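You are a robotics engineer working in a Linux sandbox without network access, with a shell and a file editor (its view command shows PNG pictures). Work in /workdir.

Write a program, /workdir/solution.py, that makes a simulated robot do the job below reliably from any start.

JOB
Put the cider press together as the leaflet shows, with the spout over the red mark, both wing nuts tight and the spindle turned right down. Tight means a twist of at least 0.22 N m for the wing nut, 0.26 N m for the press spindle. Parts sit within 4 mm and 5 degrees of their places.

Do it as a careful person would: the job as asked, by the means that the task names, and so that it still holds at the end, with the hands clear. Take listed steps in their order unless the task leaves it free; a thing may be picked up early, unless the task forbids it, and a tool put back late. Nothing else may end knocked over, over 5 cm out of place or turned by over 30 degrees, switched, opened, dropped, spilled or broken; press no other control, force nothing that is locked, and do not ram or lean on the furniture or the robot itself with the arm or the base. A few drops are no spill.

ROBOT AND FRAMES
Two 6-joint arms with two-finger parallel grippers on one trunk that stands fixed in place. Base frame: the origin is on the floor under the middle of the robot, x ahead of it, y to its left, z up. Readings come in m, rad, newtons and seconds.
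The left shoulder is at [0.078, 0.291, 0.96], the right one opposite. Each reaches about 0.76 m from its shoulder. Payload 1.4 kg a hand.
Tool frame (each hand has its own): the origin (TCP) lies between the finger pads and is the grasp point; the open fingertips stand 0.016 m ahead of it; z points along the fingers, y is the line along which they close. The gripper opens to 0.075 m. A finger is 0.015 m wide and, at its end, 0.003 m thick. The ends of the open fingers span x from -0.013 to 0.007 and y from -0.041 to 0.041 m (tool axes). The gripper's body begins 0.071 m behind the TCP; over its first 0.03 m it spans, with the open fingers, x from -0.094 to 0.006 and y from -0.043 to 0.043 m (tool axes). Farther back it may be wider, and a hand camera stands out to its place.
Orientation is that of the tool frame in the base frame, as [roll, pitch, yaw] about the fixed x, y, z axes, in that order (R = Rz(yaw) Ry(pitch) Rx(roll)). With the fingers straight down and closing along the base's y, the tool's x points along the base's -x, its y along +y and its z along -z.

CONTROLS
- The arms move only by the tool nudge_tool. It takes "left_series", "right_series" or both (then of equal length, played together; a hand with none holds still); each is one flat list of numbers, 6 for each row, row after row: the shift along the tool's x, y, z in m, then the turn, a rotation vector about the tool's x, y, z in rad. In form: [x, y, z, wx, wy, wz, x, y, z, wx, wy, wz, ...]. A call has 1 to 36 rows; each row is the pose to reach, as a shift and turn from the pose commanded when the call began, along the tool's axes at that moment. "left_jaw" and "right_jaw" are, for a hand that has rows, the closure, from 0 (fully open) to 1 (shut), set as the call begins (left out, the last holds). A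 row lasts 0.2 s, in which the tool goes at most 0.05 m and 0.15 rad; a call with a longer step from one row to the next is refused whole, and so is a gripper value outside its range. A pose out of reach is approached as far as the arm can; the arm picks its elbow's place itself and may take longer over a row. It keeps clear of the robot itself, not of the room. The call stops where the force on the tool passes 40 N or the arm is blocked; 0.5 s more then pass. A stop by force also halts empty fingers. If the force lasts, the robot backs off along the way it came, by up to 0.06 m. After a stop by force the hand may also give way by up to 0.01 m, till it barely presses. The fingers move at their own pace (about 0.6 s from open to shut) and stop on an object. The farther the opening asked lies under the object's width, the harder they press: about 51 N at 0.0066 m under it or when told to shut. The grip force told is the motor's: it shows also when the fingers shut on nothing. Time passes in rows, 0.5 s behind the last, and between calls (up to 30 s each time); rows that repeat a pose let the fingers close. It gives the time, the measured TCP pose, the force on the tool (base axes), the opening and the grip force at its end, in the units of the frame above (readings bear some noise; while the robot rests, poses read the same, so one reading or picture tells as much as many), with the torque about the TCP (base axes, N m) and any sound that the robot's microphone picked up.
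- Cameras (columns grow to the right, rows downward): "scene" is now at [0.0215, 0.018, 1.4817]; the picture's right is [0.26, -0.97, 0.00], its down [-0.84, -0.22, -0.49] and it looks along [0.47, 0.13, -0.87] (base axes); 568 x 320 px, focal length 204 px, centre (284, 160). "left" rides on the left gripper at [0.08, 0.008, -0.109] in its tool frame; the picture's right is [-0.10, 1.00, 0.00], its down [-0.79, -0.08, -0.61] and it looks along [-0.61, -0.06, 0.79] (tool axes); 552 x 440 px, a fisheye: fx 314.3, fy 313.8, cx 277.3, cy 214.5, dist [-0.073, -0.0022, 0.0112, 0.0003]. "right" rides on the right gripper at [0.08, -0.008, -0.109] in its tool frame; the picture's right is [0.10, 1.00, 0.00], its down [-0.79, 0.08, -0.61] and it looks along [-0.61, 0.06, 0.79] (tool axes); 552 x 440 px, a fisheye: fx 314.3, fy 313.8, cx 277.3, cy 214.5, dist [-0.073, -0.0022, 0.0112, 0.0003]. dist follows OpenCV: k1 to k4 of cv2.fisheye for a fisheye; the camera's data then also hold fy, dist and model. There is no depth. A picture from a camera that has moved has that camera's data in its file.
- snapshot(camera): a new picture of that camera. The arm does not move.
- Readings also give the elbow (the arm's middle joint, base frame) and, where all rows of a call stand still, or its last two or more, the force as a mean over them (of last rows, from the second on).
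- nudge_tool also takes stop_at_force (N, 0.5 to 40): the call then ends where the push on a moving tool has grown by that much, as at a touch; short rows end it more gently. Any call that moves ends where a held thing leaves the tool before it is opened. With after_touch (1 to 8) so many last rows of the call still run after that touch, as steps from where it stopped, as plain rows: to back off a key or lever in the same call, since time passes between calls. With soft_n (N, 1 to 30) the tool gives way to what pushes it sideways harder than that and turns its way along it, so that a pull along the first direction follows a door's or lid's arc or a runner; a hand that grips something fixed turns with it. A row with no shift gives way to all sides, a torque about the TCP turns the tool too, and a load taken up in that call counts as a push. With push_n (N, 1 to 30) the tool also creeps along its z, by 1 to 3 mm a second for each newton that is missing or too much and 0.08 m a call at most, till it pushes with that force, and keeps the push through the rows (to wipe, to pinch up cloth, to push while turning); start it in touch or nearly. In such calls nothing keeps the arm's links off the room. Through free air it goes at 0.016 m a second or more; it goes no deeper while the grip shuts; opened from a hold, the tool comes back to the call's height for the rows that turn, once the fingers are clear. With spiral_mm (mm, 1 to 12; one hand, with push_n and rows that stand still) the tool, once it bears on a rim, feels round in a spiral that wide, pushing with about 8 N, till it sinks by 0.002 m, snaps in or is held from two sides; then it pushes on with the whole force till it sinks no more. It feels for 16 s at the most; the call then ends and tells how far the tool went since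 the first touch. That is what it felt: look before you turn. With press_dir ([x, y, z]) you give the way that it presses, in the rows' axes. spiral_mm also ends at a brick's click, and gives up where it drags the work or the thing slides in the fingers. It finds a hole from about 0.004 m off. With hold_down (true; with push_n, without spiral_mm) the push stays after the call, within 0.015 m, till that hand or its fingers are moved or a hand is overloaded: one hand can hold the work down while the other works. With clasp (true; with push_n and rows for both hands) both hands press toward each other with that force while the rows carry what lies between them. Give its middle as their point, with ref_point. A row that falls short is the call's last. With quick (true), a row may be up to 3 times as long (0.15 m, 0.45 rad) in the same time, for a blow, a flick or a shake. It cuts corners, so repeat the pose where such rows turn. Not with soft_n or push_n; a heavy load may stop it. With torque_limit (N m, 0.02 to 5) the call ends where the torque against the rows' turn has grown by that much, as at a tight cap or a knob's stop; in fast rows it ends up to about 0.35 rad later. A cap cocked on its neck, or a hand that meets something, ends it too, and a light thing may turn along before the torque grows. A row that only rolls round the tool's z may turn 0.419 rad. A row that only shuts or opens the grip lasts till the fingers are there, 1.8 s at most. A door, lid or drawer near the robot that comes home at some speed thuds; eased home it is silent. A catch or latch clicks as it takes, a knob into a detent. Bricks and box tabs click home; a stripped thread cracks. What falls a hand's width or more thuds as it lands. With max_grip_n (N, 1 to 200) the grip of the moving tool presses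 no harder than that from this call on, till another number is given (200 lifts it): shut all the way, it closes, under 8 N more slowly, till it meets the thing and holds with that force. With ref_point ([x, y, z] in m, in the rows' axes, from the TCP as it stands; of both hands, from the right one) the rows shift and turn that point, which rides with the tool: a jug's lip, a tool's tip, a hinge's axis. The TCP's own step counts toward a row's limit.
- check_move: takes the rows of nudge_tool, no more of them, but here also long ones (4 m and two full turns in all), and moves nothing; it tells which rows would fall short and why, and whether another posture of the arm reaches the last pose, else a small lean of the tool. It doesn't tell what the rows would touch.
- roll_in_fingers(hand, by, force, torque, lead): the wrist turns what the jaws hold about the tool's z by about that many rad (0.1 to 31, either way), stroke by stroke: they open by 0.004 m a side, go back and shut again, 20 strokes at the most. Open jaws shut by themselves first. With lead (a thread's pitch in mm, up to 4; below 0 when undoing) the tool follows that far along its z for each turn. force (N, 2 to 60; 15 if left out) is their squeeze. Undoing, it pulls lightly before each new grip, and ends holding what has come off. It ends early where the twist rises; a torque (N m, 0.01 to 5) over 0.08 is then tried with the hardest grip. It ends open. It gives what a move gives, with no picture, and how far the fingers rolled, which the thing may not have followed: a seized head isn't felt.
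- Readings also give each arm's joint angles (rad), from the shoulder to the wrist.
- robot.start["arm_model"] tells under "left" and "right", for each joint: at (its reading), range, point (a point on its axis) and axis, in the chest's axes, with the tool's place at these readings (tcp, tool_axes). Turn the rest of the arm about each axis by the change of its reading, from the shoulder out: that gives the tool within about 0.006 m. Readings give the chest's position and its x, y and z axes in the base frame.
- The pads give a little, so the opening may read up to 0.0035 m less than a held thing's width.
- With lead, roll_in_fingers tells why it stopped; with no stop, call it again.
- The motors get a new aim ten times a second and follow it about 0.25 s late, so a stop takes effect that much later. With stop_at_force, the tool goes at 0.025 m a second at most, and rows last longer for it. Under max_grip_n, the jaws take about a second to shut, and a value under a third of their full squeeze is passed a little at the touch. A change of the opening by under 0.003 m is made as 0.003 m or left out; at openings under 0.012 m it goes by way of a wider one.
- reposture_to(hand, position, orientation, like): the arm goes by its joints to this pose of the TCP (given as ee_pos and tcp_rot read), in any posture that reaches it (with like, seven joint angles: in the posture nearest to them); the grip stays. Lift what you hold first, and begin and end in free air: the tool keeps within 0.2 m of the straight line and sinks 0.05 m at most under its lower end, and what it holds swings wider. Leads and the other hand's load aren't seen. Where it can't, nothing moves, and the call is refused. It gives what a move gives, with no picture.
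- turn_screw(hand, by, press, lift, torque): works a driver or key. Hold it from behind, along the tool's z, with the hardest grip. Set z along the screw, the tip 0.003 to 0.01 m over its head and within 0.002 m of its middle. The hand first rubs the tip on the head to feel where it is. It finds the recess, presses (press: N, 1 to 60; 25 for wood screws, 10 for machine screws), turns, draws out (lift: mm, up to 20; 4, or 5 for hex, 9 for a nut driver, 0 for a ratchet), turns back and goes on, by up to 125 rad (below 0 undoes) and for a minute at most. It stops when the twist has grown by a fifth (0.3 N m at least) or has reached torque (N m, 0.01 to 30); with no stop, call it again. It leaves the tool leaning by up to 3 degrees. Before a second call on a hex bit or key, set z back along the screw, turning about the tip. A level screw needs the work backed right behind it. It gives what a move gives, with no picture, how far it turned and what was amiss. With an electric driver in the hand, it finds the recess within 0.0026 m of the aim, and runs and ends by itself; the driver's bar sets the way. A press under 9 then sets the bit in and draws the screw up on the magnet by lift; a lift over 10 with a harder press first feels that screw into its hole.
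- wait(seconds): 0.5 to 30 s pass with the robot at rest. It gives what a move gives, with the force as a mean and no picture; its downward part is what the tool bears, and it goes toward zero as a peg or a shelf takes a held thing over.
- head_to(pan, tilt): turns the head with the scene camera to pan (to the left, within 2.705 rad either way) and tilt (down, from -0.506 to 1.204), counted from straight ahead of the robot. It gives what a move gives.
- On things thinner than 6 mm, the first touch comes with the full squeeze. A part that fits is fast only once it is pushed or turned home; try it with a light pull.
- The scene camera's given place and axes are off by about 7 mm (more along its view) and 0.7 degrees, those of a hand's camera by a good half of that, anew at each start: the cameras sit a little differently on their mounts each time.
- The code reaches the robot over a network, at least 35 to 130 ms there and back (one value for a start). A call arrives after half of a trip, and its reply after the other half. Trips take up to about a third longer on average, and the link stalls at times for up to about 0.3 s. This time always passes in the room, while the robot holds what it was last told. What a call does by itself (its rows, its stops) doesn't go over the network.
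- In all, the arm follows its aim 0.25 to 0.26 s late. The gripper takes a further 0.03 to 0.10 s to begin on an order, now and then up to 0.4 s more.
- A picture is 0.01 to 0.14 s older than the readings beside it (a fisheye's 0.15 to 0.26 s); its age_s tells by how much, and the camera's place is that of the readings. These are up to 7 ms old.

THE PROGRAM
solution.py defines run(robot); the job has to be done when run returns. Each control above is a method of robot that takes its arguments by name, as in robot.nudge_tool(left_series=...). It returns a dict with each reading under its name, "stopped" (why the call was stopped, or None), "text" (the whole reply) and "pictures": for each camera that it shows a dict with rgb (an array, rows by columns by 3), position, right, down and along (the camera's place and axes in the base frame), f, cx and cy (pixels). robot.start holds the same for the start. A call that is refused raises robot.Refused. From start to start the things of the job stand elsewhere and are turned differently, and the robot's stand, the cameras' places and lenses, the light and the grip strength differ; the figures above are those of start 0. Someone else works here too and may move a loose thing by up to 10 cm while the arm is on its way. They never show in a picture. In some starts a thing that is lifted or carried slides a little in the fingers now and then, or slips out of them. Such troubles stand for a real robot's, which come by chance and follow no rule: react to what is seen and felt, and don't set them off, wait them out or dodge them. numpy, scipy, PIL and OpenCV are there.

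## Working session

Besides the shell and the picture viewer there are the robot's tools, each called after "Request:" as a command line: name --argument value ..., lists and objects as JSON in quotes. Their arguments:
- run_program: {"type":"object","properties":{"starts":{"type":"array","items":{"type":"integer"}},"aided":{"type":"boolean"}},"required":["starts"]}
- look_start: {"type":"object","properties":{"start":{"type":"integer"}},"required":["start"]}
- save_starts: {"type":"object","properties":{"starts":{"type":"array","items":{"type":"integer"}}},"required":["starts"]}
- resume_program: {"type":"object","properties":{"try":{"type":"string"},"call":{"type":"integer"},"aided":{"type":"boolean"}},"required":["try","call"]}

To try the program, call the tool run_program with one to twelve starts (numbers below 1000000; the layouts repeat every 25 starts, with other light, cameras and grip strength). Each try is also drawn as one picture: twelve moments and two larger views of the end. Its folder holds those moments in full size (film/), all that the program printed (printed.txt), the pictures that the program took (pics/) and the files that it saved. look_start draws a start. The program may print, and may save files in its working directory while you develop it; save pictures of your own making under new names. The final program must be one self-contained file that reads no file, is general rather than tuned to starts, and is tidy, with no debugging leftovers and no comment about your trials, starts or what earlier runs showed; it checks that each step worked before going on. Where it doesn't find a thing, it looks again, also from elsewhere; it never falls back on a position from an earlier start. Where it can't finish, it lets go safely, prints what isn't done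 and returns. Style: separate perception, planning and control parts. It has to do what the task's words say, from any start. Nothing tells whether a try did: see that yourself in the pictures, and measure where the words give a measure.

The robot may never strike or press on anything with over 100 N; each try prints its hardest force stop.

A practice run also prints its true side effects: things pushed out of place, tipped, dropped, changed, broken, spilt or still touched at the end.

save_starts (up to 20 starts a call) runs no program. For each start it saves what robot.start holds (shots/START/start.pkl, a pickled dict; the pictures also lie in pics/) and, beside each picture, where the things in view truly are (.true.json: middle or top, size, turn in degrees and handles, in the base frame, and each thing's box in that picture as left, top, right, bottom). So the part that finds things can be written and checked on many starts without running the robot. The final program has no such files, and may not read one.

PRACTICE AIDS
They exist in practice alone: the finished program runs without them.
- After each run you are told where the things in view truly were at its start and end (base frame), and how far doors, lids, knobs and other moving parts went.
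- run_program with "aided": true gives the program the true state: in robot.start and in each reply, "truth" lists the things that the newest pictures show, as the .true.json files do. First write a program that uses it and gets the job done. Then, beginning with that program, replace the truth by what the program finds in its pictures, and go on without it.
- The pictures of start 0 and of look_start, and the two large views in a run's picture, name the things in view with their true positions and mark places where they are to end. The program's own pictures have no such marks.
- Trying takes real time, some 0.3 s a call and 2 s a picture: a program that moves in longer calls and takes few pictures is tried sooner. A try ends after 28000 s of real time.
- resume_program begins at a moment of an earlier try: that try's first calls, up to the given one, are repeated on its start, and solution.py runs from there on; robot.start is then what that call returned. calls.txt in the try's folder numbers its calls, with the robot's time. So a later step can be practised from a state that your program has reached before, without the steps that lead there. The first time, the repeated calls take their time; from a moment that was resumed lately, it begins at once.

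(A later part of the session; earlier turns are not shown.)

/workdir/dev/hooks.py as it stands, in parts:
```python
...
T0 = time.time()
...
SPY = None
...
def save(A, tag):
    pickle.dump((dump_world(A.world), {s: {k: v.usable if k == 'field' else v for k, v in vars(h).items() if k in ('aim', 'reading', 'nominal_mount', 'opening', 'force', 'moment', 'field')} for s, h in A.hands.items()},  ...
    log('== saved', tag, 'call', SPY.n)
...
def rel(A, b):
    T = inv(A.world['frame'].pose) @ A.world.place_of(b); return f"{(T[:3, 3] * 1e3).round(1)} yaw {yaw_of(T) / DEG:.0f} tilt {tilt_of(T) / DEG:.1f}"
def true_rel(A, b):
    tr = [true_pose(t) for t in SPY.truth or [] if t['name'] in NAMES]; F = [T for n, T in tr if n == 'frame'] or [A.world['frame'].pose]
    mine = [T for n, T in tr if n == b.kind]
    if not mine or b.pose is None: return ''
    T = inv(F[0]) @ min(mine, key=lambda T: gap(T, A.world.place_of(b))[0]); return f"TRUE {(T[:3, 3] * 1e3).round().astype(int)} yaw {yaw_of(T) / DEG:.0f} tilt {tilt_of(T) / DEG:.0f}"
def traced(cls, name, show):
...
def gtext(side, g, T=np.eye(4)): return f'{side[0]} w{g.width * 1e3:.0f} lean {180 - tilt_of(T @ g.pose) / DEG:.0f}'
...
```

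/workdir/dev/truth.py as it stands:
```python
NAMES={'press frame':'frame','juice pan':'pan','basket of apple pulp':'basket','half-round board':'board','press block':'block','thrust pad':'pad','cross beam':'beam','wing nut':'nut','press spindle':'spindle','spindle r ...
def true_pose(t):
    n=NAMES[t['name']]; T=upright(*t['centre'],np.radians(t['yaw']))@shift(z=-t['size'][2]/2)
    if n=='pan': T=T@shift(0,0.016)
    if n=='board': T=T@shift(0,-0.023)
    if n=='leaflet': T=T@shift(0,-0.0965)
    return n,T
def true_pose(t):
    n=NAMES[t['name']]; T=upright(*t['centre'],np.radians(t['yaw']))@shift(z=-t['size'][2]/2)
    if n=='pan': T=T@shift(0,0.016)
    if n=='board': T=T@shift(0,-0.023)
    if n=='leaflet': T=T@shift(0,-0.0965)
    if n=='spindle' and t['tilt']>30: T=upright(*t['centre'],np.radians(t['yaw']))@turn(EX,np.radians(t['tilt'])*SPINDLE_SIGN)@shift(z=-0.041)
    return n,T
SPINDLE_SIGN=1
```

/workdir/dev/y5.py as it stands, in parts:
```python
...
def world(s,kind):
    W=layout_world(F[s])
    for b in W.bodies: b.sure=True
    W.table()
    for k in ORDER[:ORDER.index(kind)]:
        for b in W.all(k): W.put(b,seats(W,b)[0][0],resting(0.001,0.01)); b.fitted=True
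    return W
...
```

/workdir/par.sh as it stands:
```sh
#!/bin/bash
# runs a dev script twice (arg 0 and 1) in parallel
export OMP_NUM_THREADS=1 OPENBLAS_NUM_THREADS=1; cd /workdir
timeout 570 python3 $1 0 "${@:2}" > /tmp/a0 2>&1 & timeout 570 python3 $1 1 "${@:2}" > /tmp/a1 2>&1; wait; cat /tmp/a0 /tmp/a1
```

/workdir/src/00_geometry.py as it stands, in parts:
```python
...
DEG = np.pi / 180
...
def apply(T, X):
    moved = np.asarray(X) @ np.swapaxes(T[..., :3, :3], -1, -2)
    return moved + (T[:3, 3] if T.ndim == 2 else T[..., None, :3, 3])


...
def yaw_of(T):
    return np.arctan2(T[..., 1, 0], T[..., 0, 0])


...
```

```bash
cd /workdir && cat src/30_planning.py
```

```text
# ======================================================================== planning

Grasp = namedtuple("Grasp", "pose width opening cost")      # the pose is the tool's, in the part's axes
Move = namedtuple("Move", "side grasp goal final")
Haul = namedtuple("Haul", "side grasp way")                 # the way is a series of motions from where the part lies
HOVER = 0.015                                               # how far above its way in a carried part arrives
LIFT = 0.03                                                 # how far a part is raised before it is carried
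HOP = 0.048                                                 # how far a hauled part is raised to pass over others
GOOD = 3.0                                                  # a move that costs less is taken without a search for relays
STEP = 10 * DEG                                             # strokes are planned in such steps
LEANS = np.r_[-65:-10:5, -10:10:2.5, 10:36:5] * DEG          # how the hand may lean at a screw
CLEAR = 0.02                                                # how far the fingers rise to get clear of a screw
BACK = 0.04                                                 # how far the hand comes and goes along its fingers
WALL = 0.675                                                # the room is known to be free up to this y


def select(grasps, index):
    return Grasp(*(np.asarray(field)[index] for field in grasps))


def hand_room(shape, tools, opening):
    """How far the hand is from a shape, for tool poses in the shape's axes."""
    centres = apply(tools, HAND_BALLS[:, :3] + np.multiply.outer(np.multiply.outer(opening, HAND_BALLS[:, 4]), EY))
    return (shape.distance(centres.reshape(-1, 3)).reshape(centres.shape[:-1]) - HAND_BALLS[:, 3]).min(-1)


@functools.cache
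def pinches_of(kind):
    """One grasp for each pinch and each way round of the fingers, with the TCP at the pinch."""
    found = []
    for (point, axis, width, cost), sign in itertools.product(PINCHES[kind], (1, -1)):
        y, z = sign * axis, EX if abs(axis[2]) > 0.5 else EZ
        found.append((pose(np.stack([np.cross(y, z), y, z], 1), point), width, width, cost))
    return Grasp(*map(np.array, zip(*found)))


def varied(pinches, swing, depth, gape, tilt=0.0, twist=0.0):
    """Grasps that come from that side, end that far behind the pinch, open that much wider, and are that much askew."""
    skew = np.hypot(tilt, twist)
    tools = pinches.pose @ turn(EY, swing) @ turn(EX, tilt) @ turn(EZ, twist) @ shift(0.0005, 0, -depth)
    return Grasp(tools, pinches.width, np.minimum(pinches.width + gape + 0.03 * skew, OPEN),
                 pinches.cost + 50 * depth + 40 * (0.016 - gape) + 2 * skew)


@functools.cache
def grasps_of(kind):
    """All grasps that hold a kind of part true, from every side from which the hand gets at a pinch."""
    pinches = pinches_of(kind)
    index, swing, depth = map(np.array, zip(*itertools.product(
        np.flatnonzero(pinches.cost < LOOSE), np.arange(48) * np.pi / 24, (0.012, 0.0095, 0.007, 0.003))))
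    grasps = varied(select(pinches, index), swing, depth, 0.016)
    for back, gape, room in ((0, 0.002, -0.0005), (0, 0.016, 0.0015), (0.01, 0.016, 0.0015), (0.02, 0.016, 0.0015)):
        grasps = select(grasps, hand_room(SHAPES[kind], grasps.pose @ shift(z=-back), grasps.width + gape) > room)
    return grasps


def fingertips(lean, low, bearing):
    """The tool leaning about y, with the pads' lowest corner at that height and the part that bears on the z axis."""
    T = turn(EY, np.pi + lean)
    rim = apply(T, np.linspace(PAD_CORNERS[:-1], PAD_CORNERS[1:], 60).reshape(-1, 3))
    chord = rim[rim[:, 2] < rim[:, 2].min() + bearing, 0]
    return shift(-(chord.min() + chord.max()) / 2, 0, low - rim[:, 2].min()) @ T


@functools.cache
def twists_of(kind):
    """All grasps by which a screw can be turned."""
    return Grasp(*map(np.array, zip(*[
        (turn(EZ, yaw + flip) @ fingertips(lean, low, bearing), width, width + 0.016, abs(wrap(yaw, np.pi / 2)) - 20 * width)
        for yaw, low, bearing, width in THREADS[kind].twists for flip in (0, np.pi) for lean in LEANS])))


def plumb(T):
    return upright(*T[:3, 3], yaw_of(T))


def screwed(kind, angle):
    """The motion of a screw that is turned clockwise by that angle, in its own axes."""
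    return shift(z=-THREADS[kind].pitch * np.asarray(angle) / (2 * np.pi)) @ turn(EZ, -angle)


def seats(world, body):
    """The poses that a part may have in the press, and from how far above them its way is narrow."""
    frame = world["frame"].pose

    def on(base, height, count):
        return upright(*base[:2, 3], TABLE + height, yaw_of(frame) + np.arange(count) * 2 * np.pi / count)

    twins = [other.pose for other in world.all(body.kind) if other.fitted and other is not body]
    floor = BASE_TOP + PAN_FLOOR
    if body.kind == "pan":
        return on(frame, BASE_TOP, 1), 0.008
    if body.kind == "basket":
        return on(frame, floor, 20), 0.008
    if body.kind == "board":
        poses = on((frame + world["basket"].pose) / 2, floor + PULP, 2) @ shift(y=0.0004)
        return (poses[gap(poses, twins[0])[1] > np.pi / 2] if twins else poses), BASKET_TOP - PULP
    if body.kind == "block":
        return on(frame, floor + PULP + BOARD_TOP, 2), 0.0
    if body.kind == "pad":
        return on(world["block"].pose, floor + PULP + BOARD_TOP + RECESS, 24), BLOCK_TOP - RECESS
    if body.kind == "beam":
        return on(frame, SHOULDER, 2), ROD_TOP - SHOULDER
    if body.kind == "spindle":
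        return on(world["beam"].pose, SHOULDER + BEAM_TOP - 0.004, 24), 0.004
    rods = [frame @ shift(x) for x in (-ROD_X, ROD_X)]
    return np.vstack([on(rod, ROD_TOP - 0.001, 24) for rod in rods
                      if all(norm((rod - twin)[:2, 3]) > 0.05 for twin in twins)]), 0.001


def nearest_seat(world, body):
    """The seat that the body is nearest to; one that may have any yaw has the body's."""
    poses = seats(world, body)[0]
    distance, angle = gap(poses, body.pose)
    seat = poses[(distance + 0.01 * angle).argmin()]
    return upright(*seat[:3, 3], yaw_of(body.pose)) if len(poses) > 2 else seat


def held_as(body, grasp, count=1):
    """The grasp as the body now sits in the hand, as a list."""
    return Grasp(*(np.array([field] * count) for field in grasp._replace(pose=inv(body.pose))))


class Planner:
    """Finds grasps, resting places and free ways, from what the world model holds."""

    def __init__(self, world):
        self.world = world
        self.rng = np.random.default_rng(0)
        self.shunned = []       # tool poses at which a step went wrong

    @contextlib.contextmanager
    def at_turn_of(self, body):
        """Makes the world look as it will when all the parts before this one are in the press."""
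        parts = self.world.parts()
        earlier = {other: other.pose for other in parts[:parts.index(body)] if not other.fitted}
        try:
            for other in earlier:
                other.pose, other.fitted = seats(self.world, other)[0][0], True
            yield
        finally:
            for other, T in earlier.items():
                other.pose, other.fitted = T, False

    # ---- room

    def room(self, X, without=(), side=None, sight=0.08, floor=TABLE):
        """How far each point is from the table, the things, the robot and the other arm; exact up to sight."""
        flat = X.reshape(-1, 3)
        unseen = max([2 * body.shape.middle[2] for body in self.world.bodies if body.pose is None], default=0)
        least = np.minimum(flat[:, 2] - floor - unseen, WALL - flat[:, 1])
        sight = np.broadcast_to(sight, X.shape[:-1]).ravel()
        for body in self.world.known():
            if body not in without:
                T = self.world.place_of(body)
                near = norm(flat - apply(T, body.shape.middle)) < body.shape.radius + sight
                if near.any():
                    least[near] = np.minimum(least[near], body.shape.distance(apply(inv(T), flat[near])))
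        for other in set(self.world.arms) - {side} if side else ():
            centres, sizes, _ = self.world.arms[other].balls(self.world.joints[other], OPEN)
            for centre, size in zip(centres[sizes > 0.025], sizes[sizes > 0.025]):
                least = np.minimum(least, norm(flat - centre) - size - 0.07)
        return least.reshape(X.shape[:-1])

    def clearance(self, side, q, opening, load=None):
        """How much room the arm has at these joint angles, with the body that it may hold."""
        centres, radii, tool = self.world.arms[side].balls(q, opening)
        radii = radii + 0.03 * norm(centres - tool[..., None, :3, 3])
        least = (self.room(centres, [load], side, radii + 0.02) - radii).min(-1)
        if load:
            least = np.minimum(least, self.room(apply(tool @ load.pose, load.shape.bulk), [load], side, 0.02).min(-1))
        return least

    def body_room(self, body, poses):
        """How far the body would be from the other things at each of the poses."""
        points = apply(poses, body.shape.bulk)
        points[..., 2] = np.maximum(points[..., 2], TABLE + 0.012)
        return self.room(points, [body], sight=0.04, floor=0.0).min(-1)

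    def judge(self, side, stations, opening, without):
        """For each series of tool poses: how many times the room that it needs the arm has, and what they cost."""
        arm, (ease, cost) = self.world.arms[side], np.full((2, len(stations)), [[-np.inf], [np.inf]])
        left = np.flatnonzero(stations[:, 0, 2, 2] < 0.1)
        for count in (1, None):
            left = left[arm.ideal_joints(stations[left, :count])[1].min(1) > -0.04] if len(left) else left
        if len(left):
            q, margin = arm.joints(stations[left], 1)
            reached = margin.min(1) > 0.01
            left, q, margin = left[reached], q[reached], margin.min(1)[reached]
        if len(left):
            centres, radii, tools = arm.balls(q, np.broadcast_to(opening, len(stations))[left, None])
            needed = 0.0007 + 0.05 * np.maximum(norm(centres - tools[..., None, :3, 3]) - 0.02, 0)
            free = ((self.room(centres, without, None, radii + 0.03) - radii) / needed).min((1, 2))
            sight_line = np.multiply.outer((0.2, 0.35, 0.5, 0.65), self.world.mounts[side][:3, 3])
            blind = self.room(apply(tools, sight_line), without, None, 0.01).min((1, 2)) < 0.006
            ease[left] = np.minimum(free, margin / 0.06)
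            cost[left] = 1 / np.clip(free, 0.1, 5) + 0.03 / margin + 0.4 * (np.pi - tilt_of(tools[:, 0])) ** 2 + 3 * blind
            for T in self.shunned:
                distance, angle = gap(tools[:, 0], T)
                cost[left] += (distance < 0.07) & (angle < 0.4)
        return ease, cost

    def rate(self, side, stations, opening, without, least_ease=1.0):
        """The cost of each series of tool poses; infinite where one is out of reach or touches something."""
        ease, cost = self.judge(side, stations, opening, without)
        return np.where(ease > least_ease, cost, np.inf)

    # ---- views

    def sight(self, field, cameras, X, hidden=False):
        """How well a hand's camera, with that field of view, sees each point from each of the poses."""
        local = apply(inv(cameras), X)
        steep = np.maximum(cameras[:, 2, 3:] - X[:, 2], 0) / norm(local)
        quality = field.shows(field.project(local)) * np.minimum(0.33 / norm(local), 1) ** 2 * steep
        for row, camera in zip(quality, cameras) if hidden else ():
            for body in self.world.known():
                if body.sure:
                    back, open_to_view = inv(self.world.place_of(body)), np.flatnonzero(row)
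                    row[open_to_view] *= ~body.shape.hides(apply(back, camera[:3, 3]), apply(back, X[open_to_view]))
        return quality

    def viewpoint(self, side, field, X, weights, taken, lowest):
        """The tool pose from which the points are seen best, away from the camera places taken so far, and its worth."""
        arm = self.world.arms[side]
        q = self.rng.uniform([-1.1, -0.6, 0.5, -0.8, 0.9, -1.9], [1.0, 1.1, 2.5, 1.4, 2.2, 1.9], (4000, 6))
        tools = arm.true_chain(q)[-1]
        cameras = tools @ self.world.mounts[side]
        good = (tools[:, 2, 3] > lowest) & (tools[:, 2, 3] < 1.12) & (cameras[:, 2, 2] < -0.3) & (tools[:, 0, 3] > 0.2)
        for place in taken:
            good &= norm(cameras[:, :3, 3] - place) > 0.1
        good = np.flatnonzero(good)
        good = good[self.clearance(side, q[good], OPEN) > 0.018]
        good = good[np.argsort(-self.sight(field, cameras[good], X) @ weights)[:25]]
        worth = self.sight(field, cameras[good], X, hidden=True) @ weights
        return (worth.max(), side, tools[good[worth.argmax()]]) if len(good) else (-1, side, None)

    # ---- grasps and moves

    def rate_grasps(self, side, body, grasps, poses, rise=LIFT, least_ease=1.0):
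        """For each pose of the body and each grasp, the cost of taking it up there or of setting it down."""
        tools = (poses[:, None] @ grasps.pose).reshape(-1, 4, 4)
        stations = np.stack([tools, shift(z=rise) @ tools, tools @ shift(z=-BACK / 2), tools @ shift(z=-BACK)], 1)
        cost = self.rate(side, stations, np.tile(grasps.opening, len(poses)), [body], least_ease)
        return cost.reshape(len(poses), len(grasps.pose))

    def shortlist(self, grasps, cost, count):
        """Good grasps, spread over all that work, and their costs."""
        order = np.argsort(cost + self.rng.uniform(0, 0.7, len(cost)))[:count]
        order = order[np.isfinite(cost[order])]
        return select(grasps, order), cost[order]

    def best_move(self, body, picks, poses, rise):
        """The cheapest way to bring the body to each of the poses: its cost, and the move."""
        costs, moves = np.full(len(poses), np.inf), [None] * len(poses)
        for side, (grasps, cost) in picks.items():
            total = cost + self.rate_grasps(side, body, grasps, poses, rise)
            for i in np.flatnonzero(total.min(1, initial=np.inf) < costs):
                costs[i], moves[i] = total[i].min(), Move(side, select(grasps, total[i].argmin()), poses[i], False)
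        return costs, moves

    def on_table(self, body, poses):
        """Whether the body would lie on a part of the table that is surely there."""
        table = self.world.table()
        return (apply(poses, body.shape.bulk)[..., :2] @ table[:, :2].T + table[:, 2]).max((-2, -1)) < 0

    def free_spots(self, body, count):
        """Poses in which the body would lie clear of everything."""
        lies = lies_of(body.kind)[:None if body.kind == "spindle" or tilt_of(self.world.place_of(body)) > 0.5 else 1]
        lies = np.vstack([lies, lies[1:] @ turn(EZ, np.pi)])
        x, y, yaw = self.rng.uniform([0.24, -0.3, -np.pi], [0.6, 0.5, np.pi], (3000, 3)).T
        poses = upright(x, y, TABLE, yaw) @ self.rng.choice(lies, len(x))
        poses = poses[self.on_table(body, poses)]
        free = np.minimum(self.body_room(body, poses), 0.04)
        order = np.argsort(-free + self.rng.uniform(0, 0.015, len(free)))
        return poses[order[free[order] > 0.012][:count]]

    def prospects(self, body, spots):
        """For each spot, the cost of taking the body on from there; if nothing will do, the nearer spots cost less."""
        with self.at_turn_of(body):
            grasps, (goals, entry) = grasps_of(body.kind), seats(self.world, body)
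            few = select(grasps, self.rng.permutation(len(grasps.cost))[:12000 // len(goals)])
            onward = {side: self.shortlist(few, self.rate_grasps(side, body, few, goals, entry + HOVER).min(0) + few.cost, 60)
                      for side in self.world.arms}
            cost = self.best_move(body, onward, spots, LIFT)[0]
            if cost.min() > 2 * GOOD:
                anyhow = dict.fromkeys(self.world.arms, self.shortlist(few, few.cost + GOOD, 150))
                cost = np.minimum(cost, self.best_move(body, anyhow, spots, LIFT)[0])
        middles = apply(spots, body.shape.middle)[:, 0]
        return np.minimum(cost, 20 * (1 + np.min([norm(middles - arm.base) for arm in self.world.arms.values()], 0)))

    def picks(self, body, rise=LIFT):
        """For each hand, the cost of taking the body up by each of its grasps."""
        grasps = grasps_of(body.kind)
        return {side: self.rate_grasps(side, body, grasps, body.pose[None], rise)[0] + grasps.cost for side in self.world.arms}

    def transfer(self, body):
        """The next move of the body: straight to a seat, or to a spot from which it gets there. None if there is none."""
        grasps, (goals, entry) = grasps_of(body.kind), seats(self.world, body)
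        here = self.picks(body, entry + HOVER if body.fitted else LIFT)
        picks = {side: self.shortlist(grasps, cost, 4000 // len(goals)) for side, cost in here.items()}
        costs, moves = self.best_move(body, picks, goals, entry + HOVER)
        best, move = costs.min(), moves[costs.argmin()]
        move = move and move._replace(final=True)
        if best < GOOD or not np.isfinite(list(here.values())).any():
            return move
        spots = self.free_spots(body, 200)
        first, moves = self.best_move(body, {side: self.shortlist(grasps, cost, 60) for side, cost in here.items()}, spots, LIFT)
        usable = np.flatnonzero(np.isfinite(first))
        total = 0.3 * first[usable] + self.prospects(body, spots[usable]) + 0.5 if len(usable) else [np.inf]
        return moves[usable[np.argmin(total)]] if np.min(total) < best else move

    def best_place(self, body, grasp, poses, rise):
        """Which of the poses suits the body as it now sits in the hand; None if the hand gets it to none."""
        cost = self.rate_grasps(body.hand, body, held_as(body, grasp), poses, rise, 0.2)[:, 0]
        cost += 0.3 * gap(poses, self.world.place_of(body))[1]
        if body.kind in THREADS:
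            cost -= 0.3 * self.runs(body.hand, body, held_as(body, grasp, len(poses)), poses, np.pi / 2)[0]
        return cost.argmin() if np.isfinite(cost).any() else None

    # ---- hauls: short ways in a loose grasp, for things that lie badly

    def loose_grasps(self, side, body, least_ease=1.0):
        """Grasps, askew ones too, into which the hand comes down from straight above; the best first."""
        pinches, arm, count = pinches_of(body.kind), self.world.arms[side], 80000
        low, high = np.array([(-4, 0.003, 0.009, -0.4, -0.4), (4, 0.013, 0.016, 0.4, 0.4)])
        index, draws = self.rng.integers(len(pinches.cost), size=count), self.rng.uniform(low, high, (count, 5))
        draws[:, 3:] *= self.rng.random((count, 1))
        tools = body.pose @ varied(select(pinches, index), *draws.T).pose
        best = np.flatnonzero((tools[:, 2, 2] < -0.3) & (arm.ideal_joints(tools)[1] > 0))[:2500]
        for scatter in (0, 0.1, 0.04, 0.02):
            index, draws = index[best], draws[best]
            draws = np.clip(draws + scatter * self.rng.normal(0, [1.2, 0.02, 0.02, 0.8, 0.8], draws.shape), low, high)
            grasps = varied(select(pinches, index), *draws.T)
            if not len(index):
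                return grasps
            ease, cost = self.judge(side, shift(z=np.array([0, 0.012, LIFT])) @ (body.pose @ grasps.pose)[:, None], grasps.opening, [])
            ease = np.minimum(ease, 2 + hand_room(body.shape, grasps.pose, grasps.opening - 0.006) / 0.0005)
            order = np.argsort(0.3 * np.minimum(cost + grasps.cost, 20) - np.minimum(ease, 2))
            best = order[:40].repeat(15)
        return select(grasps, order[ease[order] > least_ease][:60])

    def barred(self, body):
        """Whether the hands will hardly get at the body once its turn has come."""
        with self.at_turn_of(body):
            return not (np.isfinite(list(self.picks(body).values())).any()
                        or any(len(self.loose_grasps(side, body, 1.5).cost) for side in self.world.arms))

    def hauls(self, side, body, count=1500):
        """Ways by which a hand can drag the body, or hop it, to a free spot; with the grasps and the costs."""
        grasps = self.loose_grasps(side, body)
        if not len(grasps.cost):
            return []
        grasps = select(grasps, self.rng.integers(len(grasps.cost), size=count))
        x, y, yaw = self.rng.uniform([-0.15, -0.15, -1.2], [0.05, 0.15, 1.2], (count, 3)).T[..., None] * np.r_[0, 0:1:9j, 1]
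        rise = np.where((grasps.cost < WEAK) & (self.rng.random(count) < 0.6), HOP, 0.002)
        ways = body.level_axes @ upright(x, y, np.outer(rise, np.r_[0, [1] * 9, 0]), yaw) @ inv(body.level_axes)
        tools = ways @ (body.pose @ grasps.pose)[:, None]
        cost = self.rate(side, np.hstack([tools, shift(z=LIFT) @ tools[:, -1:]]), grasps.opening, [body])
        cost += 0.5 * grasps.cost + 5 * np.hypot(x, y)[:, -1] + 0.5 * np.abs(yaw[:, -1])
        good = np.flatnonzero(np.isfinite(cost) & self.on_table(body, ways[:, -1] @ body.pose))[:400]
        room = self.body_room(body, ways[good] @ body.pose) if len(good) else np.zeros((0, 1))
        good = good[(room.min(1) > np.minimum(room[:, 0] - 0.001, 0.004)) & (room[:, -1] > 0.008)][:80]
        return [(Haul(side, select(grasps, i), ways[i]), cost[i]) for i in good]

    def haul(self, body):
        """The haul that leaves the body best placed; None if there is none."""
        found = [entry for side in self.world.arms for entry in self.hauls(side, body)]
        if not found:
            return None
        hauls, costs = zip(*found)
        return hauls[np.argmin(0.5 * np.array(costs) + self.prospects(body, np.array([h.way[-1] for h in hauls]) @ body.pose))]

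    def nudge(self, body, goal):
        """The haul that shifts a part of the press to a pose close by; None if there is none."""
        found = [(grasps.cost[0], Haul(side, select(grasps, 0), np.array([np.eye(4), goal @ inv(body.pose)])))
                 for side in self.world.arms for grasps in [self.loose_grasps(side, body, 1.5)] if len(grasps.cost)]
        return min(found, key=lambda entry: entry[0])[1] if found else None

    # ---- screws

    def runs(self, side, body, grasps, poses, most, least_ease=1.0):
        """For each grasp of a screw at its pose, how far the hand turns it clockwise, and that stroke's cost."""
        steps, total = np.full(len(grasps.pose), -1), np.zeros(len(grasps.pose))
        left = np.arange(len(steps))
        for step in range(int(most / STEP) + 1):
            tools = (poses @ screwed(body.kind, step * STEP) @ grasps.pose)[left]
            cost = self.rate(side, np.stack([tools, shift(z=CLEAR) @ tools], 1), grasps.opening[left], [body], least_ease)
            left, cost = left[np.isfinite(cost)], cost[np.isfinite(cost)]
            steps[left], total[left] = step, total[left] + cost
        return steps * STEP, total / np.maximum(steps + 1, 1) + grasps.cost

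    def stroke(self, body, most, busy):
        """The best hand, grasp and angle for turning a screw on; the hand that is already busy there is preferred."""
        grasps, found = twists_of(body.kind), []
        for side in self.world.arms:
            runs, costs = self.runs(side, body, grasps, plumb(body.pose), most)
            merit = np.where(runs > 0, 2 * np.log(np.maximum(runs, STEP)) - costs + 2 * (side == busy), -np.inf)
            found.append((merit.max(), side, select(grasps, merit.argmax()), runs[merit.argmax()]))
        if max(found)[0] == -np.inf:
            raise Trouble(f"no hand can turn the {body.kind}")
        return max(found)[1:]


class Route:
    """The search for a way of one arm that is clear of everything. A vessel in the hand stays upright."""

    WEIGHTS = np.array([0.55, 0.55, 0.4, 0.28, 0.2, 0.14])      # about how far the hand moves for each joint's turn

    def __init__(self, planner, side, goal, opening):
        self.planner, self.side, self.opening, self.rng = planner, side, opening, planner.rng
        self.arm, self.load = planner.world.arms[side], planner.world.load(side)
        self.level = self.load is not None and self.load.kind in VESSELS
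        self.ends = np.array([planner.world.joints[side], goal])
        self.end_room = planner.clearance(side, self.ends, opening, self.load)
        self.end_tools = self.arm.true_chain(self.ends)[-1]
        self.berth = 0.016          # the room that the way keeps, once it is away from its ends

    def _way(self, a, b):
        """The free beginning of the straight way from a to b, and whether that is all of it."""
        q = np.linspace(a, b, int(100 * np.abs(b - a) @ self.WEIGHTS) + 3)
        tools = self.arm.true_chain(q)[-1]
        distance, angle = gap(tools[:, None], self.end_tools)
        needed = np.minimum((self.end_room - 0.002 + 7 * self.berth * (distance + 0.1 * angle)).min(1), self.berth)
        good = self.planner.clearance(self.side, q, self.opening, self.load) > needed
        if self.level:
            good &= tilt_of(tools @ self.load.pose) < tilt_of(self.end_tools @ self.load.pose).max() + 0.2
        return (q[1:], True) if good[1:].all() else (q[1:max(1, good[1:].argmin() - 1)], False)

    def _waypoints(self, count):
        share = np.clip(self.rng.uniform(-0.6, 1.6, count), 0, 1)[:, None]
        q = self.ends[0] + share * (self.ends[1] - self.ends[0])
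        scale = self.rng.uniform(0.1, 1, (count, 1))
        if self.level:
            poses = self.arm.true_chain(q)[-1] @ self.load.pose
            moved = poses[:, :3, 3] + scale * (self.rng.normal(0, 0.08, (count, 3)) + [0, 0, 0.1])
            yaw = yaw_of(poses) + scale[:, 0] ** 2 * self.rng.normal(0, 1.2, count)
            q, margin = self.arm.joints(upright(*moved.T, yaw) @ inv(self.load.pose), 1)
        else:
            q = q + scale * (self.rng.normal(0, [0.25, 0.25, 0.25, 0.3, 0.25, 0.3], (count, 6)) - [0, 0.2, 0.1, 0, 0, 0])
            margin = self.arm.ideal_joints(self.arm.chain(q)[-1])[1]
        q = q[margin > 0.03]
        return q[self.planner.clearance(self.side, q, self.opening, self.load) > self.berth / 2]

    def _grow(self, tree, target):
        """Extends the nearest path of the tree toward the target."""
        path = min(tree, key=lambda path: np.abs(path[-1] - target) @ self.WEIGHTS)
        way, whole = self._way(path[-1], target)
        if len(way):
            tree.append(np.vstack([path, way]))
        return np.vstack([path, way]), whole

    def _shorten(self, path):
        for _ in range(25):
            i, j = np.sort(np.clip(self.rng.integers(-len(path) // 4, len(path) * 5 // 4, 2), 0, len(path) - 1))
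            way, whole = self._way(path[i], path[j])
            if whole and len(way) < j - i:
                path = np.vstack([path[:i + 1], way, path[j + 1:]])
        return path

    def find(self):
        """Closely spaced joint angles from here to the goal. Where no wide way is found, a narrower one will do."""
        trees = [[self.ends[:1]], [self.ends[1:]]]
        for self.berth, count in ((0.016, 120), (0.01, 300), (0.006, 1500)):
            way, whole = self._way(*self.ends)
            if whole:
                return way
            for i, waypoint in enumerate(self._waypoints(count * (1 + 2 * self.level))):
                one, _ = self._grow(trees[i % 2], waypoint)
                other, whole = self._grow(trees[1 - i % 2], one[-1])
                if whole:
                    path = np.vstack([one, other[-2::-1]])
                    return self._shorten(path[::-1] if i % 2 else path)[1:]
        raise Trouble(f"no free way for the {self.side} arm")
```

```bash
cd /workdir && cat src/40_control.py && cat dev/hooks.py dev/full.py dev/p3.py dev/fake.py dev/l.sh dev/e.sh dev/w.sh
```

```text
# ======================================================================== control

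class Hand:
    """One arm with its gripper and camera. Poses are true ones, unless they are called readings or aims."""

    def __init__(self, robot, world, side):
        self.robot, self.world, self.side = robot, world, side
        self.arm = world.arms[side]
        self._read(robot.start)
        self.aim = self.reading
        self.field = Picture(robot.start["pictures"][side])     # later marks what the camera sees past the open fingers
        self.nominal_mount = inv(self.reading) @ self.field.given

    @property
    def tool(self):
        return self.world.tool(self.side)

    @property
    def joints(self):
        return self.world.joints[self.side]

    def _read(self, reply):
        def value(name):
            return np.array(reply[f"{self.side}_{name}"], float)

        self.reply = reply
        self.reading = pose(Rotation.from_euler("xyz", value("tcp_rot")).as_matrix(), value("ee_pos"))
        self.force, self.moment, self.opening = value("force"), value("moment"), float(value("gripper_width"))
        self.world.arm_moved(self.side, self.arm.ideal_joints(self.reading)[0], self.opening)

    def readings_for(self, T):
        q, margin = self.arm.joints(T)
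        if np.min(margin) < 0:
            raise Trouble(f"a pose is out of the {self.side} arm's reach")
        return self.arm.chain(q)[-1]

    def send(self, aims, opening=None, **options):
        """Runs through the aims, one a row. Returns why the robot stopped, or None."""
        if opening is not None:
            options[f"{self.side}_jaw"] = float(np.clip(1 - opening / OPEN, 0, 1))
        for first in range(0, len(aims), 36):
            part = np.asarray(aims[first:first + 36])
            options[f"{self.side}_series"] = to_twist(inv(self.aim) @ part).ravel().tolist()
            try:
                self._read(self.robot.nudge_tool(**options))
            except self.robot.Refused as refusal:
                raise Trouble(f"a move was refused: {refusal}") from None
            distance, angle = gap(part[-1], self.reading)
            astray = distance > 0.025 or angle > 0.3
            self.aim = self.reading if self.reply["stopped"] or astray else part[-1]
            load = self.world.load(self.side)
            if load and ("left the tool" in (self.reply["stopped"] or "") or self.opening < load.width - 0.008):
                self.world.put(load, self.world.place_of(load))
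                raise Trouble(f"the {load.kind} slipped out of the fingers", load)
            if self.reply["stopped"] or astray:
                return self.reply["stopped"] or "the arm fell short"
        return None

    def paced(self, aims, speed, rests=1):
        """Picks rows from closely spaced aims: at most that many m a row, with a gentle start and end."""
        aims = np.concatenate([self.aim[None], aims])
        distance, angle = gap(aims[:-1], aims[1:])
        progress = np.r_[0, np.cumsum(np.maximum(distance / speed, angle / min(4 * speed, 0.12)))]
        count = int(np.ceil(progress[-1])) + (progress[-1] > 0.4) or 1
        steps = np.minimum(np.minimum(np.arange(count), np.arange(count)[::-1]) + 1, 2)
        rows = []
        for at in np.cumsum(steps) / steps.sum() * progress[-1]:
            i = min(np.searchsorted(progress, at, "right"), len(aims) - 1)
            rows.append(between(aims[i - 1], aims[i], min(1, (at - progress[i - 1]) / (progress[i] - progress[i - 1] + 1e-12))))
        return rows + [aims[-1]] * rests

    def travel(self, path, speed=0.04, opening=None):
        """Goes through closely spaced joint angles in free air."""
        stopped = self.send(self.paced(self.arm.chain(path)[-1], speed), opening)
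        if stopped:
            raise Trouble(f"the {self.side} arm was stopped on its way: {stopped}")
        self.trim()

    def trim(self):
        """In free air, what the reading is off the aim is partly sag or drift; this takes it into account."""
        self.aim = between(self.aim, self.reading, 0.6)

    def follow(self, poses, speed, **options):
        """Goes through closely spaced poses. Returns why the robot stopped, or None."""
        return self.send(self.paced(self.readings_for(poses), speed), **options)

    def slide(self, T, speed=0.01, **options):
        """Goes straight to a pose. Returns why the robot stopped, or None."""
        aims = between(self.aim, self.readings_for(T), np.linspace(0, 1, 11)[1:])
        return self.send(self.paced(aims, speed), **options)

    def glide(self, T, speed=0.015, tolerance=np.inf, about=(0, 0, 0)):
        """Goes straight to a pose through free air, and corrects until a point of the tool is near enough."""
        for _ in range(3):
            stopped = self.slide(T, speed)
            miss = norm(apply(self.tool, about) - apply(T, about))
            if stopped or min(miss, gap(self.tool, T)[0]) > tolerance + 0.005:
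                raise Trouble(f"the {self.side} hand met something")
            self.trim()
            if miss < tolerance:
                break

    def grip(self, opening):
        self.send([self.aim], opening)

    def release(self, opening):
        """Stops pressing on what the held thing touches, so that the hand doesn't jump, and opens."""
        self.send([self.reading] * 2)
        self.grip(opening)

    def back_off(self, *ways):
        """Goes by the first of these shifts that is within reach, or by as much of it as is."""
        for share, way in itertools.product((1, 0.6, 0.3), ways):
            T = pose(p=share * way) @ self.tool
            if self.arm.joints(T)[1] > 0.01:
                self.slide(T, 0.012)
                return self.trim()

    def look(self):
        picture = Picture(self.robot.snapshot(camera=self.side)["pictures"][self.side])
        self.reading = picture.given @ inv(self.nominal_mount)
        self.world.arm_moved(self.side, self.arm.ideal_joints(self.reading)[0], self.opening)
        return picture

    def learn_mount(self, pictures):
        mount = self.world.mounts[self.side] = find_mount(self.side, self.nominal_mount, [self.field] + pictures)
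        self.field.leave_out(gripper_shape(OPEN), mount, 0.0015)
        self.field.usable = cv2.erode(self.field.usable.astype(np.uint8), np.ones((35, 35))) > 0


# ---- dev hooks: logging, overlays, state dumps
import pickle, os, time, traceback
np.set_printoptions(precision=1, suppress=True, linewidth=200)
exec(open('/workdir/dev/truth.py').read())
LOGF = open('log.txt', 'w', buffering=1)
_print = print
def log(*a): _print(*a, file=LOGF)
def print(*a):
    log('PRINT', *a)
    if not str(a[0]).startswith('Trying'): _print(str(a[0])[:150])
T0 = time.time()
def overlay(pic, items, scale=2):
    im = np.clip(255 * (pic.rgb[:, :, ::-1] / 255.) ** 0.75, 0, 255).astype(np.uint8)
    im = cv2.resize(im, None, fx=scale, fy=scale, interpolation=cv2.INTER_CUBIC)
    for i, (shape, M) in enumerate(items):
        o = Outline(pic, shape, M, items[:i] + items[i + 1:])
        if not len(o): continue
        px, n, off, w = o.match(M, 1.5)
        for p, ww in zip((px + 0.5) * scale - 0.5, w):
            u, v = int(round(p[0])), int(round(p[1]))
            im[max(v - 1, 0):v + 1, max(u - 1, 0):u + 1] = (0, 255, 0) if ww > 0.3 else (255, 0, 255)
    return im
SEEN = {}
class Spy:
    def __init__(s, robot, n=0): s.r = robot; s.start = robot.start; s.Refused = robot.Refused; s.n = n; s.truth = None; s.t = 0; s.verbose = False
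    def __getattr__(s, name):
        def call(**k):
            r = getattr(s.r, name)(**k); s.n += 1; s.t = r.get('time', s.t)
            if name == 'snapshot': s.truth = r.get('truth'); s.last = r; SEEN.update({(t['name'], tuple(np.round(t['centre'], 2))): t for t in s.truth or [] if t['name'] in NAMES})
            side = 'left' if 'left_series' in k or k.get('hand') == 'left' else 'right'
            if name in ('nudge_tool', 'roll_in_fingers'):
                rows = np.array(k.get(side + '_series', [0] * 6)).reshape(-1, 6)
                o = {a.replace(side + '_', ''): (round(b, 2) if isinstance(b, float) else b) for a, b in k.items() if 'series' not in a and a != 'press_dir'}
                extra = [l for l in r['text'].split('\n') if not l.startswith(('left', 'right', 'time', 'chest', 'head'))]
                log(f"#{s.n} {s.t:.0f}s {side[0]} n{len(rows)}", rows[-1, :3] * 1e3, rows[-1, 3:] / DEG, o or '', 'F', np.array(r[side + '_force']).round().astype(int), 'M', r[side + '_moment'], 'w', round(r[side + '_gripper_width'] * 1e3, 1), (r['stopped'] or '')[:60], r.get('sound') or '', [e[:80] for e in extra if not e.startswith('stopped')] or '')
            if s.verbose and name != 'snapshot': log('   TEXT', r['text'][:0], {k: v for k, v in r.items() if not k.startswith(('left_', 'right_', 'chest', 'head', 'time', 'text', 'pictures', 'truth')) and v})
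            return r
        return call
os.makedirs('ov', exist_ok=True); os.makedirs('state', exist_ok=True)
SPY = None
def dump_world(W): return dict(faults={s: a.faults for s, a in W.arms.items()}, mounts=W.mounts, joints=W.joints, openings=W.openings, head=W.head_fault, cov=W.covariance.astype(np.float64), bodies=[{k: v for k, v in vars(b).items() if k != 'shape'} for b in W.bodies])
def load_world(W, d):
    for s, a in W.arms.items(): a.faults = d['faults'][s]
    W.mounts, W.joints, W.openings, W.head_fault, W.covariance = d['mounts'], d['joints'], d['openings'], d['head'], np.pad(d['cov'], (0, len(W.covariance) - len(d['cov'])))
    for b, v in zip(W.bodies, d['bodies']): vars(b).update(v)
_observe = World.observe
def observe(W, name, picture, doubted=(), only=None):
    if only: return _observe(W, name, picture, doubted, only)
    only = doubted
    before = {b: W.place_of(b) for b in W.known()}; t = time.process_time()
    pickle.dump((dump_world(W), name, [W.bodies.index(b) for b in only or []]), open(f'state/{SPY.n:03d}.pkl', 'wb'))
    _observe(W, name, picture, only)
    log(f'  see#{SPY.n}', ' '.join(f"{b.kind[:3]}{'*' * bool(b.hand)}{b.support:.2f}" + (f"({gap(before[b], W.place_of(b))[0] * 1e3:.1f}mm,{gap(before[b], W.place_of(b))[1] / DEG:.1f})" if b.hand or gap(before[b], W.place_of(b))[0] > 0.001 else '') for b in W.known() if b.support is not None), f'{time.process_time() - t:.1f}s')
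    cv2.imwrite(f'ov/{SPY.n:03d}.jpg', overlay(picture, [(b.shape, M) for b, (M, _) in W.expected(name, picture).items()])[:700], [cv2.IMWRITE_JPEG_QUALITY, 88])
World.observe = observe
def truth_report(W, kinds):
    tr = SPY.truth or []
    for t in tr:
        if NAMES.get(t['name']) in kinds and t['tilt'] < 30:
            n, T = true_pose(t); b = min(W.all(n), key=lambda b: gap(W.place_of(b), T)[0]); F = [true_pose(u)[1] for u in tr if u['name'] == 'press frame'] or [W['frame'].pose]
            log('  TRUE', n, 'in frame', (inv(F[0]) @ T)[:3, 3] * 1e3, round(yaw_of(inv(F[0]) @ T) / DEG), 'tilt', t['tilt'], 'est', (inv(W['frame'].pose) @ W.place_of(b))[:3, 3] * 1e3, round(yaw_of(inv(W['frame'].pose) @ W.place_of(b)) / DEG))
def save(A, tag):
    pickle.dump((dump_world(A.world), {s: {k: v.usable if k == 'field' else v for k, v in vars(h).items() if k in ('aim', 'reading', 'nominal_mount', 'opening', 'force', 'moment', 'field')} for s, h in A.hands.items()}, A.world.ground, SPY.n, getattr(A, 'extra', None)), open(f'state/{tag}.pkl', 'wb'))
    log('== saved', tag, 'call', SPY.n)
def restore(robot, path):
    global SPY
    w, hands, table, n, extra = pickle.load(open(path, 'rb'))
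    SPY = Spy(robot, n); SPY.start = pickle.load(open('/workdir/shots/0/start.pkl', 'rb'))
    A = Assembly(SPY); load_world(A.world, w); A.world.ground = table; A.extra = extra
    for s, h in A.hands.items():
        h.field.usable = hands[s].pop('field', h.field.usable); vars(h).update(hands[s])
    return A
def begin(robot):
    global SPY
    SPY = Spy(robot)
    return Assembly(SPY)
def rel(A, b):
    T = inv(A.world['frame'].pose) @ A.world.place_of(b); return f"{(T[:3, 3] * 1e3).round(1)} yaw {yaw_of(T) / DEG:.0f} tilt {tilt_of(T) / DEG:.1f}"
def true_rel(A, b):
    tr = [true_pose(t) for t in SPY.truth or [] if t['name'] in NAMES]; F = [T for n, T in tr if n == 'frame'] or [A.world['frame'].pose]
    mine = [T for n, T in tr if n == b.kind]
    if not mine or b.pose is None: return ''
    T = inv(F[0]) @ min(mine, key=lambda T: gap(T, A.world.place_of(b))[0]); return f"TRUE {(T[:3, 3] * 1e3).round().astype(int)} yaw {yaw_of(T) / DEG:.0f} tilt {tilt_of(T) / DEG:.0f}"
def traced(cls, name, show):
    f = getattr(cls, name)
    def g(s, *a, **k):
        t = time.process_time()
        try: r = f(s, *a, **k)
        except Trouble as e: log(f'!! {name}: {e}'); raise
        text = show(s, r, *a)
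        if text: log(f'> {name}', text, f'({time.process_time() - t:.0f}s)' if cls is not Assembly and time.process_time() - t > 1.5 else '')
        return r
    setattr(cls, name, g)
def gtext(side, g, T=np.eye(4)): return f'{side[0]} w{g.width * 1e3:.0f} lean {180 - tilt_of(T @ g.pose) / DEG:.0f}'
traced(Planner, 'transfer', lambda s, r, b, *a: b.kind + ' ' + (gtext(r.side, r.grasp, b.pose) + f' final {r.final}' if r else 'NONE'))
traced(Planner, 'stroke', lambda s, r, b, *a: gtext(r[0], r[1]) + f' run {r[2] / DEG:.0f}')
traced(Route, 'find', lambda s, r: '')
traced(Assembly, 'line_up', lambda s, r, h, b, *a: rel(s, b))
traced(Assembly, 'enters', lambda s, r, h, b, *a: f'{r} ' + rel(s, b))
traced(Assembly, 'let_go', lambda s, r, h, b, *a: f'{b.kind} ' + rel(s, b) + ' ' + true_rel(s, b))
traced(Assembly, 'see_screw', lambda s, r, h, b, *a: rel(s, b) + ' ' + true_rel(s, b))
traced(Assembly, 'twist', lambda s, r, h, b, *a: f'{r[0] / DEG:.0f} of {a[0] / DEG:.0f} limit {a[2]} firm {r[1]}')
traced(Assembly, 'fit', lambda s, r, b: (save(s, f'fit{s.world.bodies.index(b)}'), f'{b.kind} done at {SPY.t:.0f}s real {time.time() - T0:.0f} cpu {time.process_time():.0f}')[1])
def codes(W): return ''.join('.' if b.pose is None else b.kind[0].upper() if b.sure else b.kind[0] for b in W.bodies[:-1])
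traced(Finder, 'search', lambda s, r, n, p: f'#{SPY.n} {n} {codes(s.world)} {(p.pose[:3, 3] * 100).round().astype(int)}')
traced(Assembly, 'survey', lambda s, r, *a: (save(s, f'survey{SPY.n}'), f'done at {SPY.t:.0f}s real {time.time() - T0:.0f} cpu {time.process_time():.0f}')[1])


def run(robot):
    try: begin(robot).build()
    except Exception: log(traceback.format_exc()); print(traceback.format_exc()[-150:])
exec(open('/workdir/dev/fake.py').read())
import traceback,builtins,resource
F=truth_files(); args=sys.argv[2:]; screws='s' in args; only=[a for a in args if a.isalpha() and a!='s']
for k in ([int(a) for a in args if a.isdigit()] or sorted(F))[int(sys.argv[1])::2]:
    A=fake_assembly(F[k]); W=A.world; t=time.time(); out=[]; A.get_ready=lambda:0; A.survey=lambda *a:0
    def print(*a):
        if A.log[-1:]!=[m:='!'+a[0][14:40]] and 'together' not in a[0]: A.log.append(m)
    if not screws: A.screw_down=lambda b:True
    keep=A.keep_at
    def keep_at(task,b):
        A.log.clear(); t1=time.time(); A.strokes=0
        try:
            if only and b.kind not in only and task==A.fit: raise Trouble('skip')
            keep(task,b)
        except Exception as e:
            if not isinstance(e,Trouble): traceback.print_exc(limit=-3)
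            A.log.append('X'); W.put(b,seats(W,b)[0][0],resting(0.001,0.01)); b.fitted=True
            for h in A.hands.values(): A.robot.T[h.side]=h.arm.overhead(0.22,0.5*h.arm.sign,1.06); h._read(A.robot.reply()); h.aim=h.reading
        if (not only or b.kind in only) and task!=A.straighten: out.append((b.kind[:3] if task==A.fit else 'early')+' '+''.join(A.log)+(f'+{A.strokes}' if A.strokes>1 else '')+(f'({time.time()-t1:.0f}s)' if time.time()-t1>8 else ''))
    A.keep_at=keep_at; A.build()
    builtins.print(k,'|'.join(out),f'{time.time()-t:.0f}s sim {A.robot.t:.0f}s',flush=True)
builtins.print("rss",resource.getrusage(0).ru_maxrss//1024)
"""kinematic stand-in: perfect perception, no physics"""
exec(open('/workdir/dev/lib.py').read())
class Fake:
    Refused=RuntimeError
    def __init__(s):
        s.start=start_data(0); s.T={k:read_tool(s.start,k) for k in ('left','right')}; s.w={'left':OPEN,'right':OPEN}; s.t=0; s.n=0; s.looks=0; s.width=0
    def reply(s):
        r=dict(stopped=None,time=s.t,text='')
        for k,T in s.T.items(): r.update({k+'_ee_pos':T[:3,3],k+'_tcp_rot':Rotation.from_matrix(T[:3,:3]).as_euler('xyz'),k+'_force':[0,0,0],k+'_moment':[0,0,0],k+'_gripper_width':s.w[k]})
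        return r
    def nudge_tool(s,**k):
        side='left' if 'left_series' in k else 'right'; rows=np.array(k[side+'_series']).reshape(-1,6); assert len(rows)<=36
        P=s.T[side]@from_twist(np.vstack([np.zeros(6),rows])); d,a=gap(P[:-1],P[1:]); assert d.max()<0.05 and a.max()<0.15,(d.max(),a.max())
        m=Kinematics(side).ideal_joints(P)[1].min(); assert m>-0.001,m
        s.T[side]=P[-1]; s.t+=0.2*len(rows)+0.6; s.n+=1
        if side+'_jaw' in k: s.w[side]=max(OPEN*(1-k[side+'_jaw']),s.width if k[side+'_jaw']==1 else 0)
        return s.reply()
def fake_assembly(f):
    r=Fake(); A=Assembly(r); W=A.world
    for t in pickle.load(open(f,'rb')):
        n,T=true_pose(t); b=[b for b in W.all(n) if b.pose is None][0]; W.put(b,T,resting(0.001,0.01)); b.sure=True
    W.table()
    for side,h in A.hands.items():
        r.T[side]=h.arm.overhead(0.22,0.5*h.arm.sign,1.06); h._read(r.reply()); h.aim=h.reading; W.mounts[side]=h.nominal_mount
    def observe(*d):
        r.looks+=1
        for b in W.known(): b.support=0.8
    W.observe=observe; W.doubt=lambda *a:0; A.picture=lambda h:1
    pinch,pick,twist=A.pinch,A.pick,A.twist; A.log=[]; A.strokes=0
    def p(hand,body,grasp,*a): r.width=grasp.width; return pinch(hand,body,grasp,*a)
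    def q(hand,body,grasp,*a): A.log.append(hand.side[0]+f'{180-tilt_of(body.pose@grasp.pose)/DEG:.0f}'); return pick(hand,body,grasp,*a)
    def t(hand,body,*a): A.strokes+=1; return twist(hand,body,*a)[0], W.place_of(body)[2,3]-TABLE<THREADS[body.kind].home+0.0005
    def h(body,hl):
        D=hl.way[-1]; m=apply(body.pose,body.shape.middle); A.log.append(f"H{hl.side[0]}{body.kind[:2]}w{hl.grasp.width*1e3:.0f}c{hl.grasp.cost:.1f}{'^' if hl.way[1,2,3]>0.01 else '_'}{norm(apply(D,m)-m)*100:.0f}/{yaw_of(D)/DEG:.0f} "); return haul(body,hl)
    haul=A.haul; A.pinch,A.pick,A.twist,A.haul=p,q,t,h; W.choose=lambda n,p,b,poses,sp,base=None: W.put(b,poses[0],sp,base)
    return A
#!/bin/bash
# l.sh run_dir [grep -v pattern]: condensed log
grep -v "^#\|see#\|^  File\|^    \|^== saved\|^$${2:+\|$2}" /workdir/runs/$1/log.txt | sed 's/  */ /g; s/\[ /[/g; s/ \]/]/g' | cut -c1-130
#!/bin/bash
# e.sh run : events with call numbers
awk '/^#[0-9]+/{n=substr($1,2)+0} /PRINT|!!/{print n, $0}' /workdir/runs/$1/log.txt | cut -c1-90
#!/bin/bash
# w.sh run from to : the log between two call numbers
awk -v a=$2 -v b=$3 '/^#[0-9]+/{n=substr($1,2)+0} n>=a&&n<=b' /workdir/runs/$1/log.txt | sed 's/  */ /g; s/\[ /[/g; s/ \]/]/g; s/ M \[[^]]*\]//; s/\. / /g; s/\.\]/]/g' | cut -c1-${4:-150}
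```

```bash
cd /workdir && python3 - <<'EOF'
p='dev/hooks.py'; s=open(p).read()
s=s.replace("""traced(Assembly, 'fit', lambda s, r, b: (save(s, f'fit{s.world.bodies.index(b)}'), f'{b.kind} done at {SPY.t:.0f}s real {time.time() - T0:.0f} cpu {time.process_time():.0f}')[1])""",
"""traced(Assembly, 'keep_at', lambda s, r, task, b: (save(s, f'fit{s.world.bodies.index(b)}'), f'{b.kind} done at {SPY.t:.0f}s real {time.time() - T0:.0f} cpu {time.process_time():.0f}')[1] if task == s.fit else '')
def htext(r, b):
    if not r: return b.kind + ' NONE'
    D = r.way[-1]; m = apply(b.pose, b.shape.middle)
    return b.kind + ' ' + gtext(r.side, r.grasp, b.pose) + f" c{r.grasp.cost:.1f} {'hop' if r.way[1, 2, 3] > 0.01 else 'drag'} {(apply(D, m) - m) * 1e3} {yaw_of(D) / DEG:.1f}"
traced(Planner, 'haul', lambda s, r, b: htext(r, b))
traced(Planner, 'nudge', lambda s, r, b, g: htext(r, b))
traced(Planner, 'barred', lambda s, r, b: b.kind if r else '')
traced(Assembly, 'haul', lambda s, r, b, h: f'{b.kind} ' + rel(s, b) + ' ' + true_rel(s, b))
traced(Assembly, 'screw_down', lambda s, r, b: f'{r}')""")
open(p,'w').write(s)
EOF
./par.sh dev/p3.py block 3 9 18 13 23
```

```text
3 blo Hrblw44c1.1^13/21 l30 13s sim 45s
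18 blo Hrblw44c1.4^6/4 r23 10s sim 40s
23 blo Hrblw44c1.2^4/-1 r45 11s sim 39s
rss 276
9 blo Hrblw44c0.9_8/6 l30(10s) 15s sim 40s
13 blo Hrblw44c1.6^5/8 l8(14s) 18s sim 42s
rss 411
```

```bash
cd /workdir && ./par.sh dev/p3.py basket beam 17 23 19 13
```

```text
17 bas Hlbaw7c0.6^9/-4 l30(11s)|bea l22 17s sim 64s
19 bas l30|bea Hlbew32c1.8_7/20 l38 16s sim 58s
rss 449
23 bas Hlbaw7c0.5^7/9 l30(12s)|bea l30 23s sim 65s
13 bas l30(12s)|bea l8 17s sim 51s
rss 423
```

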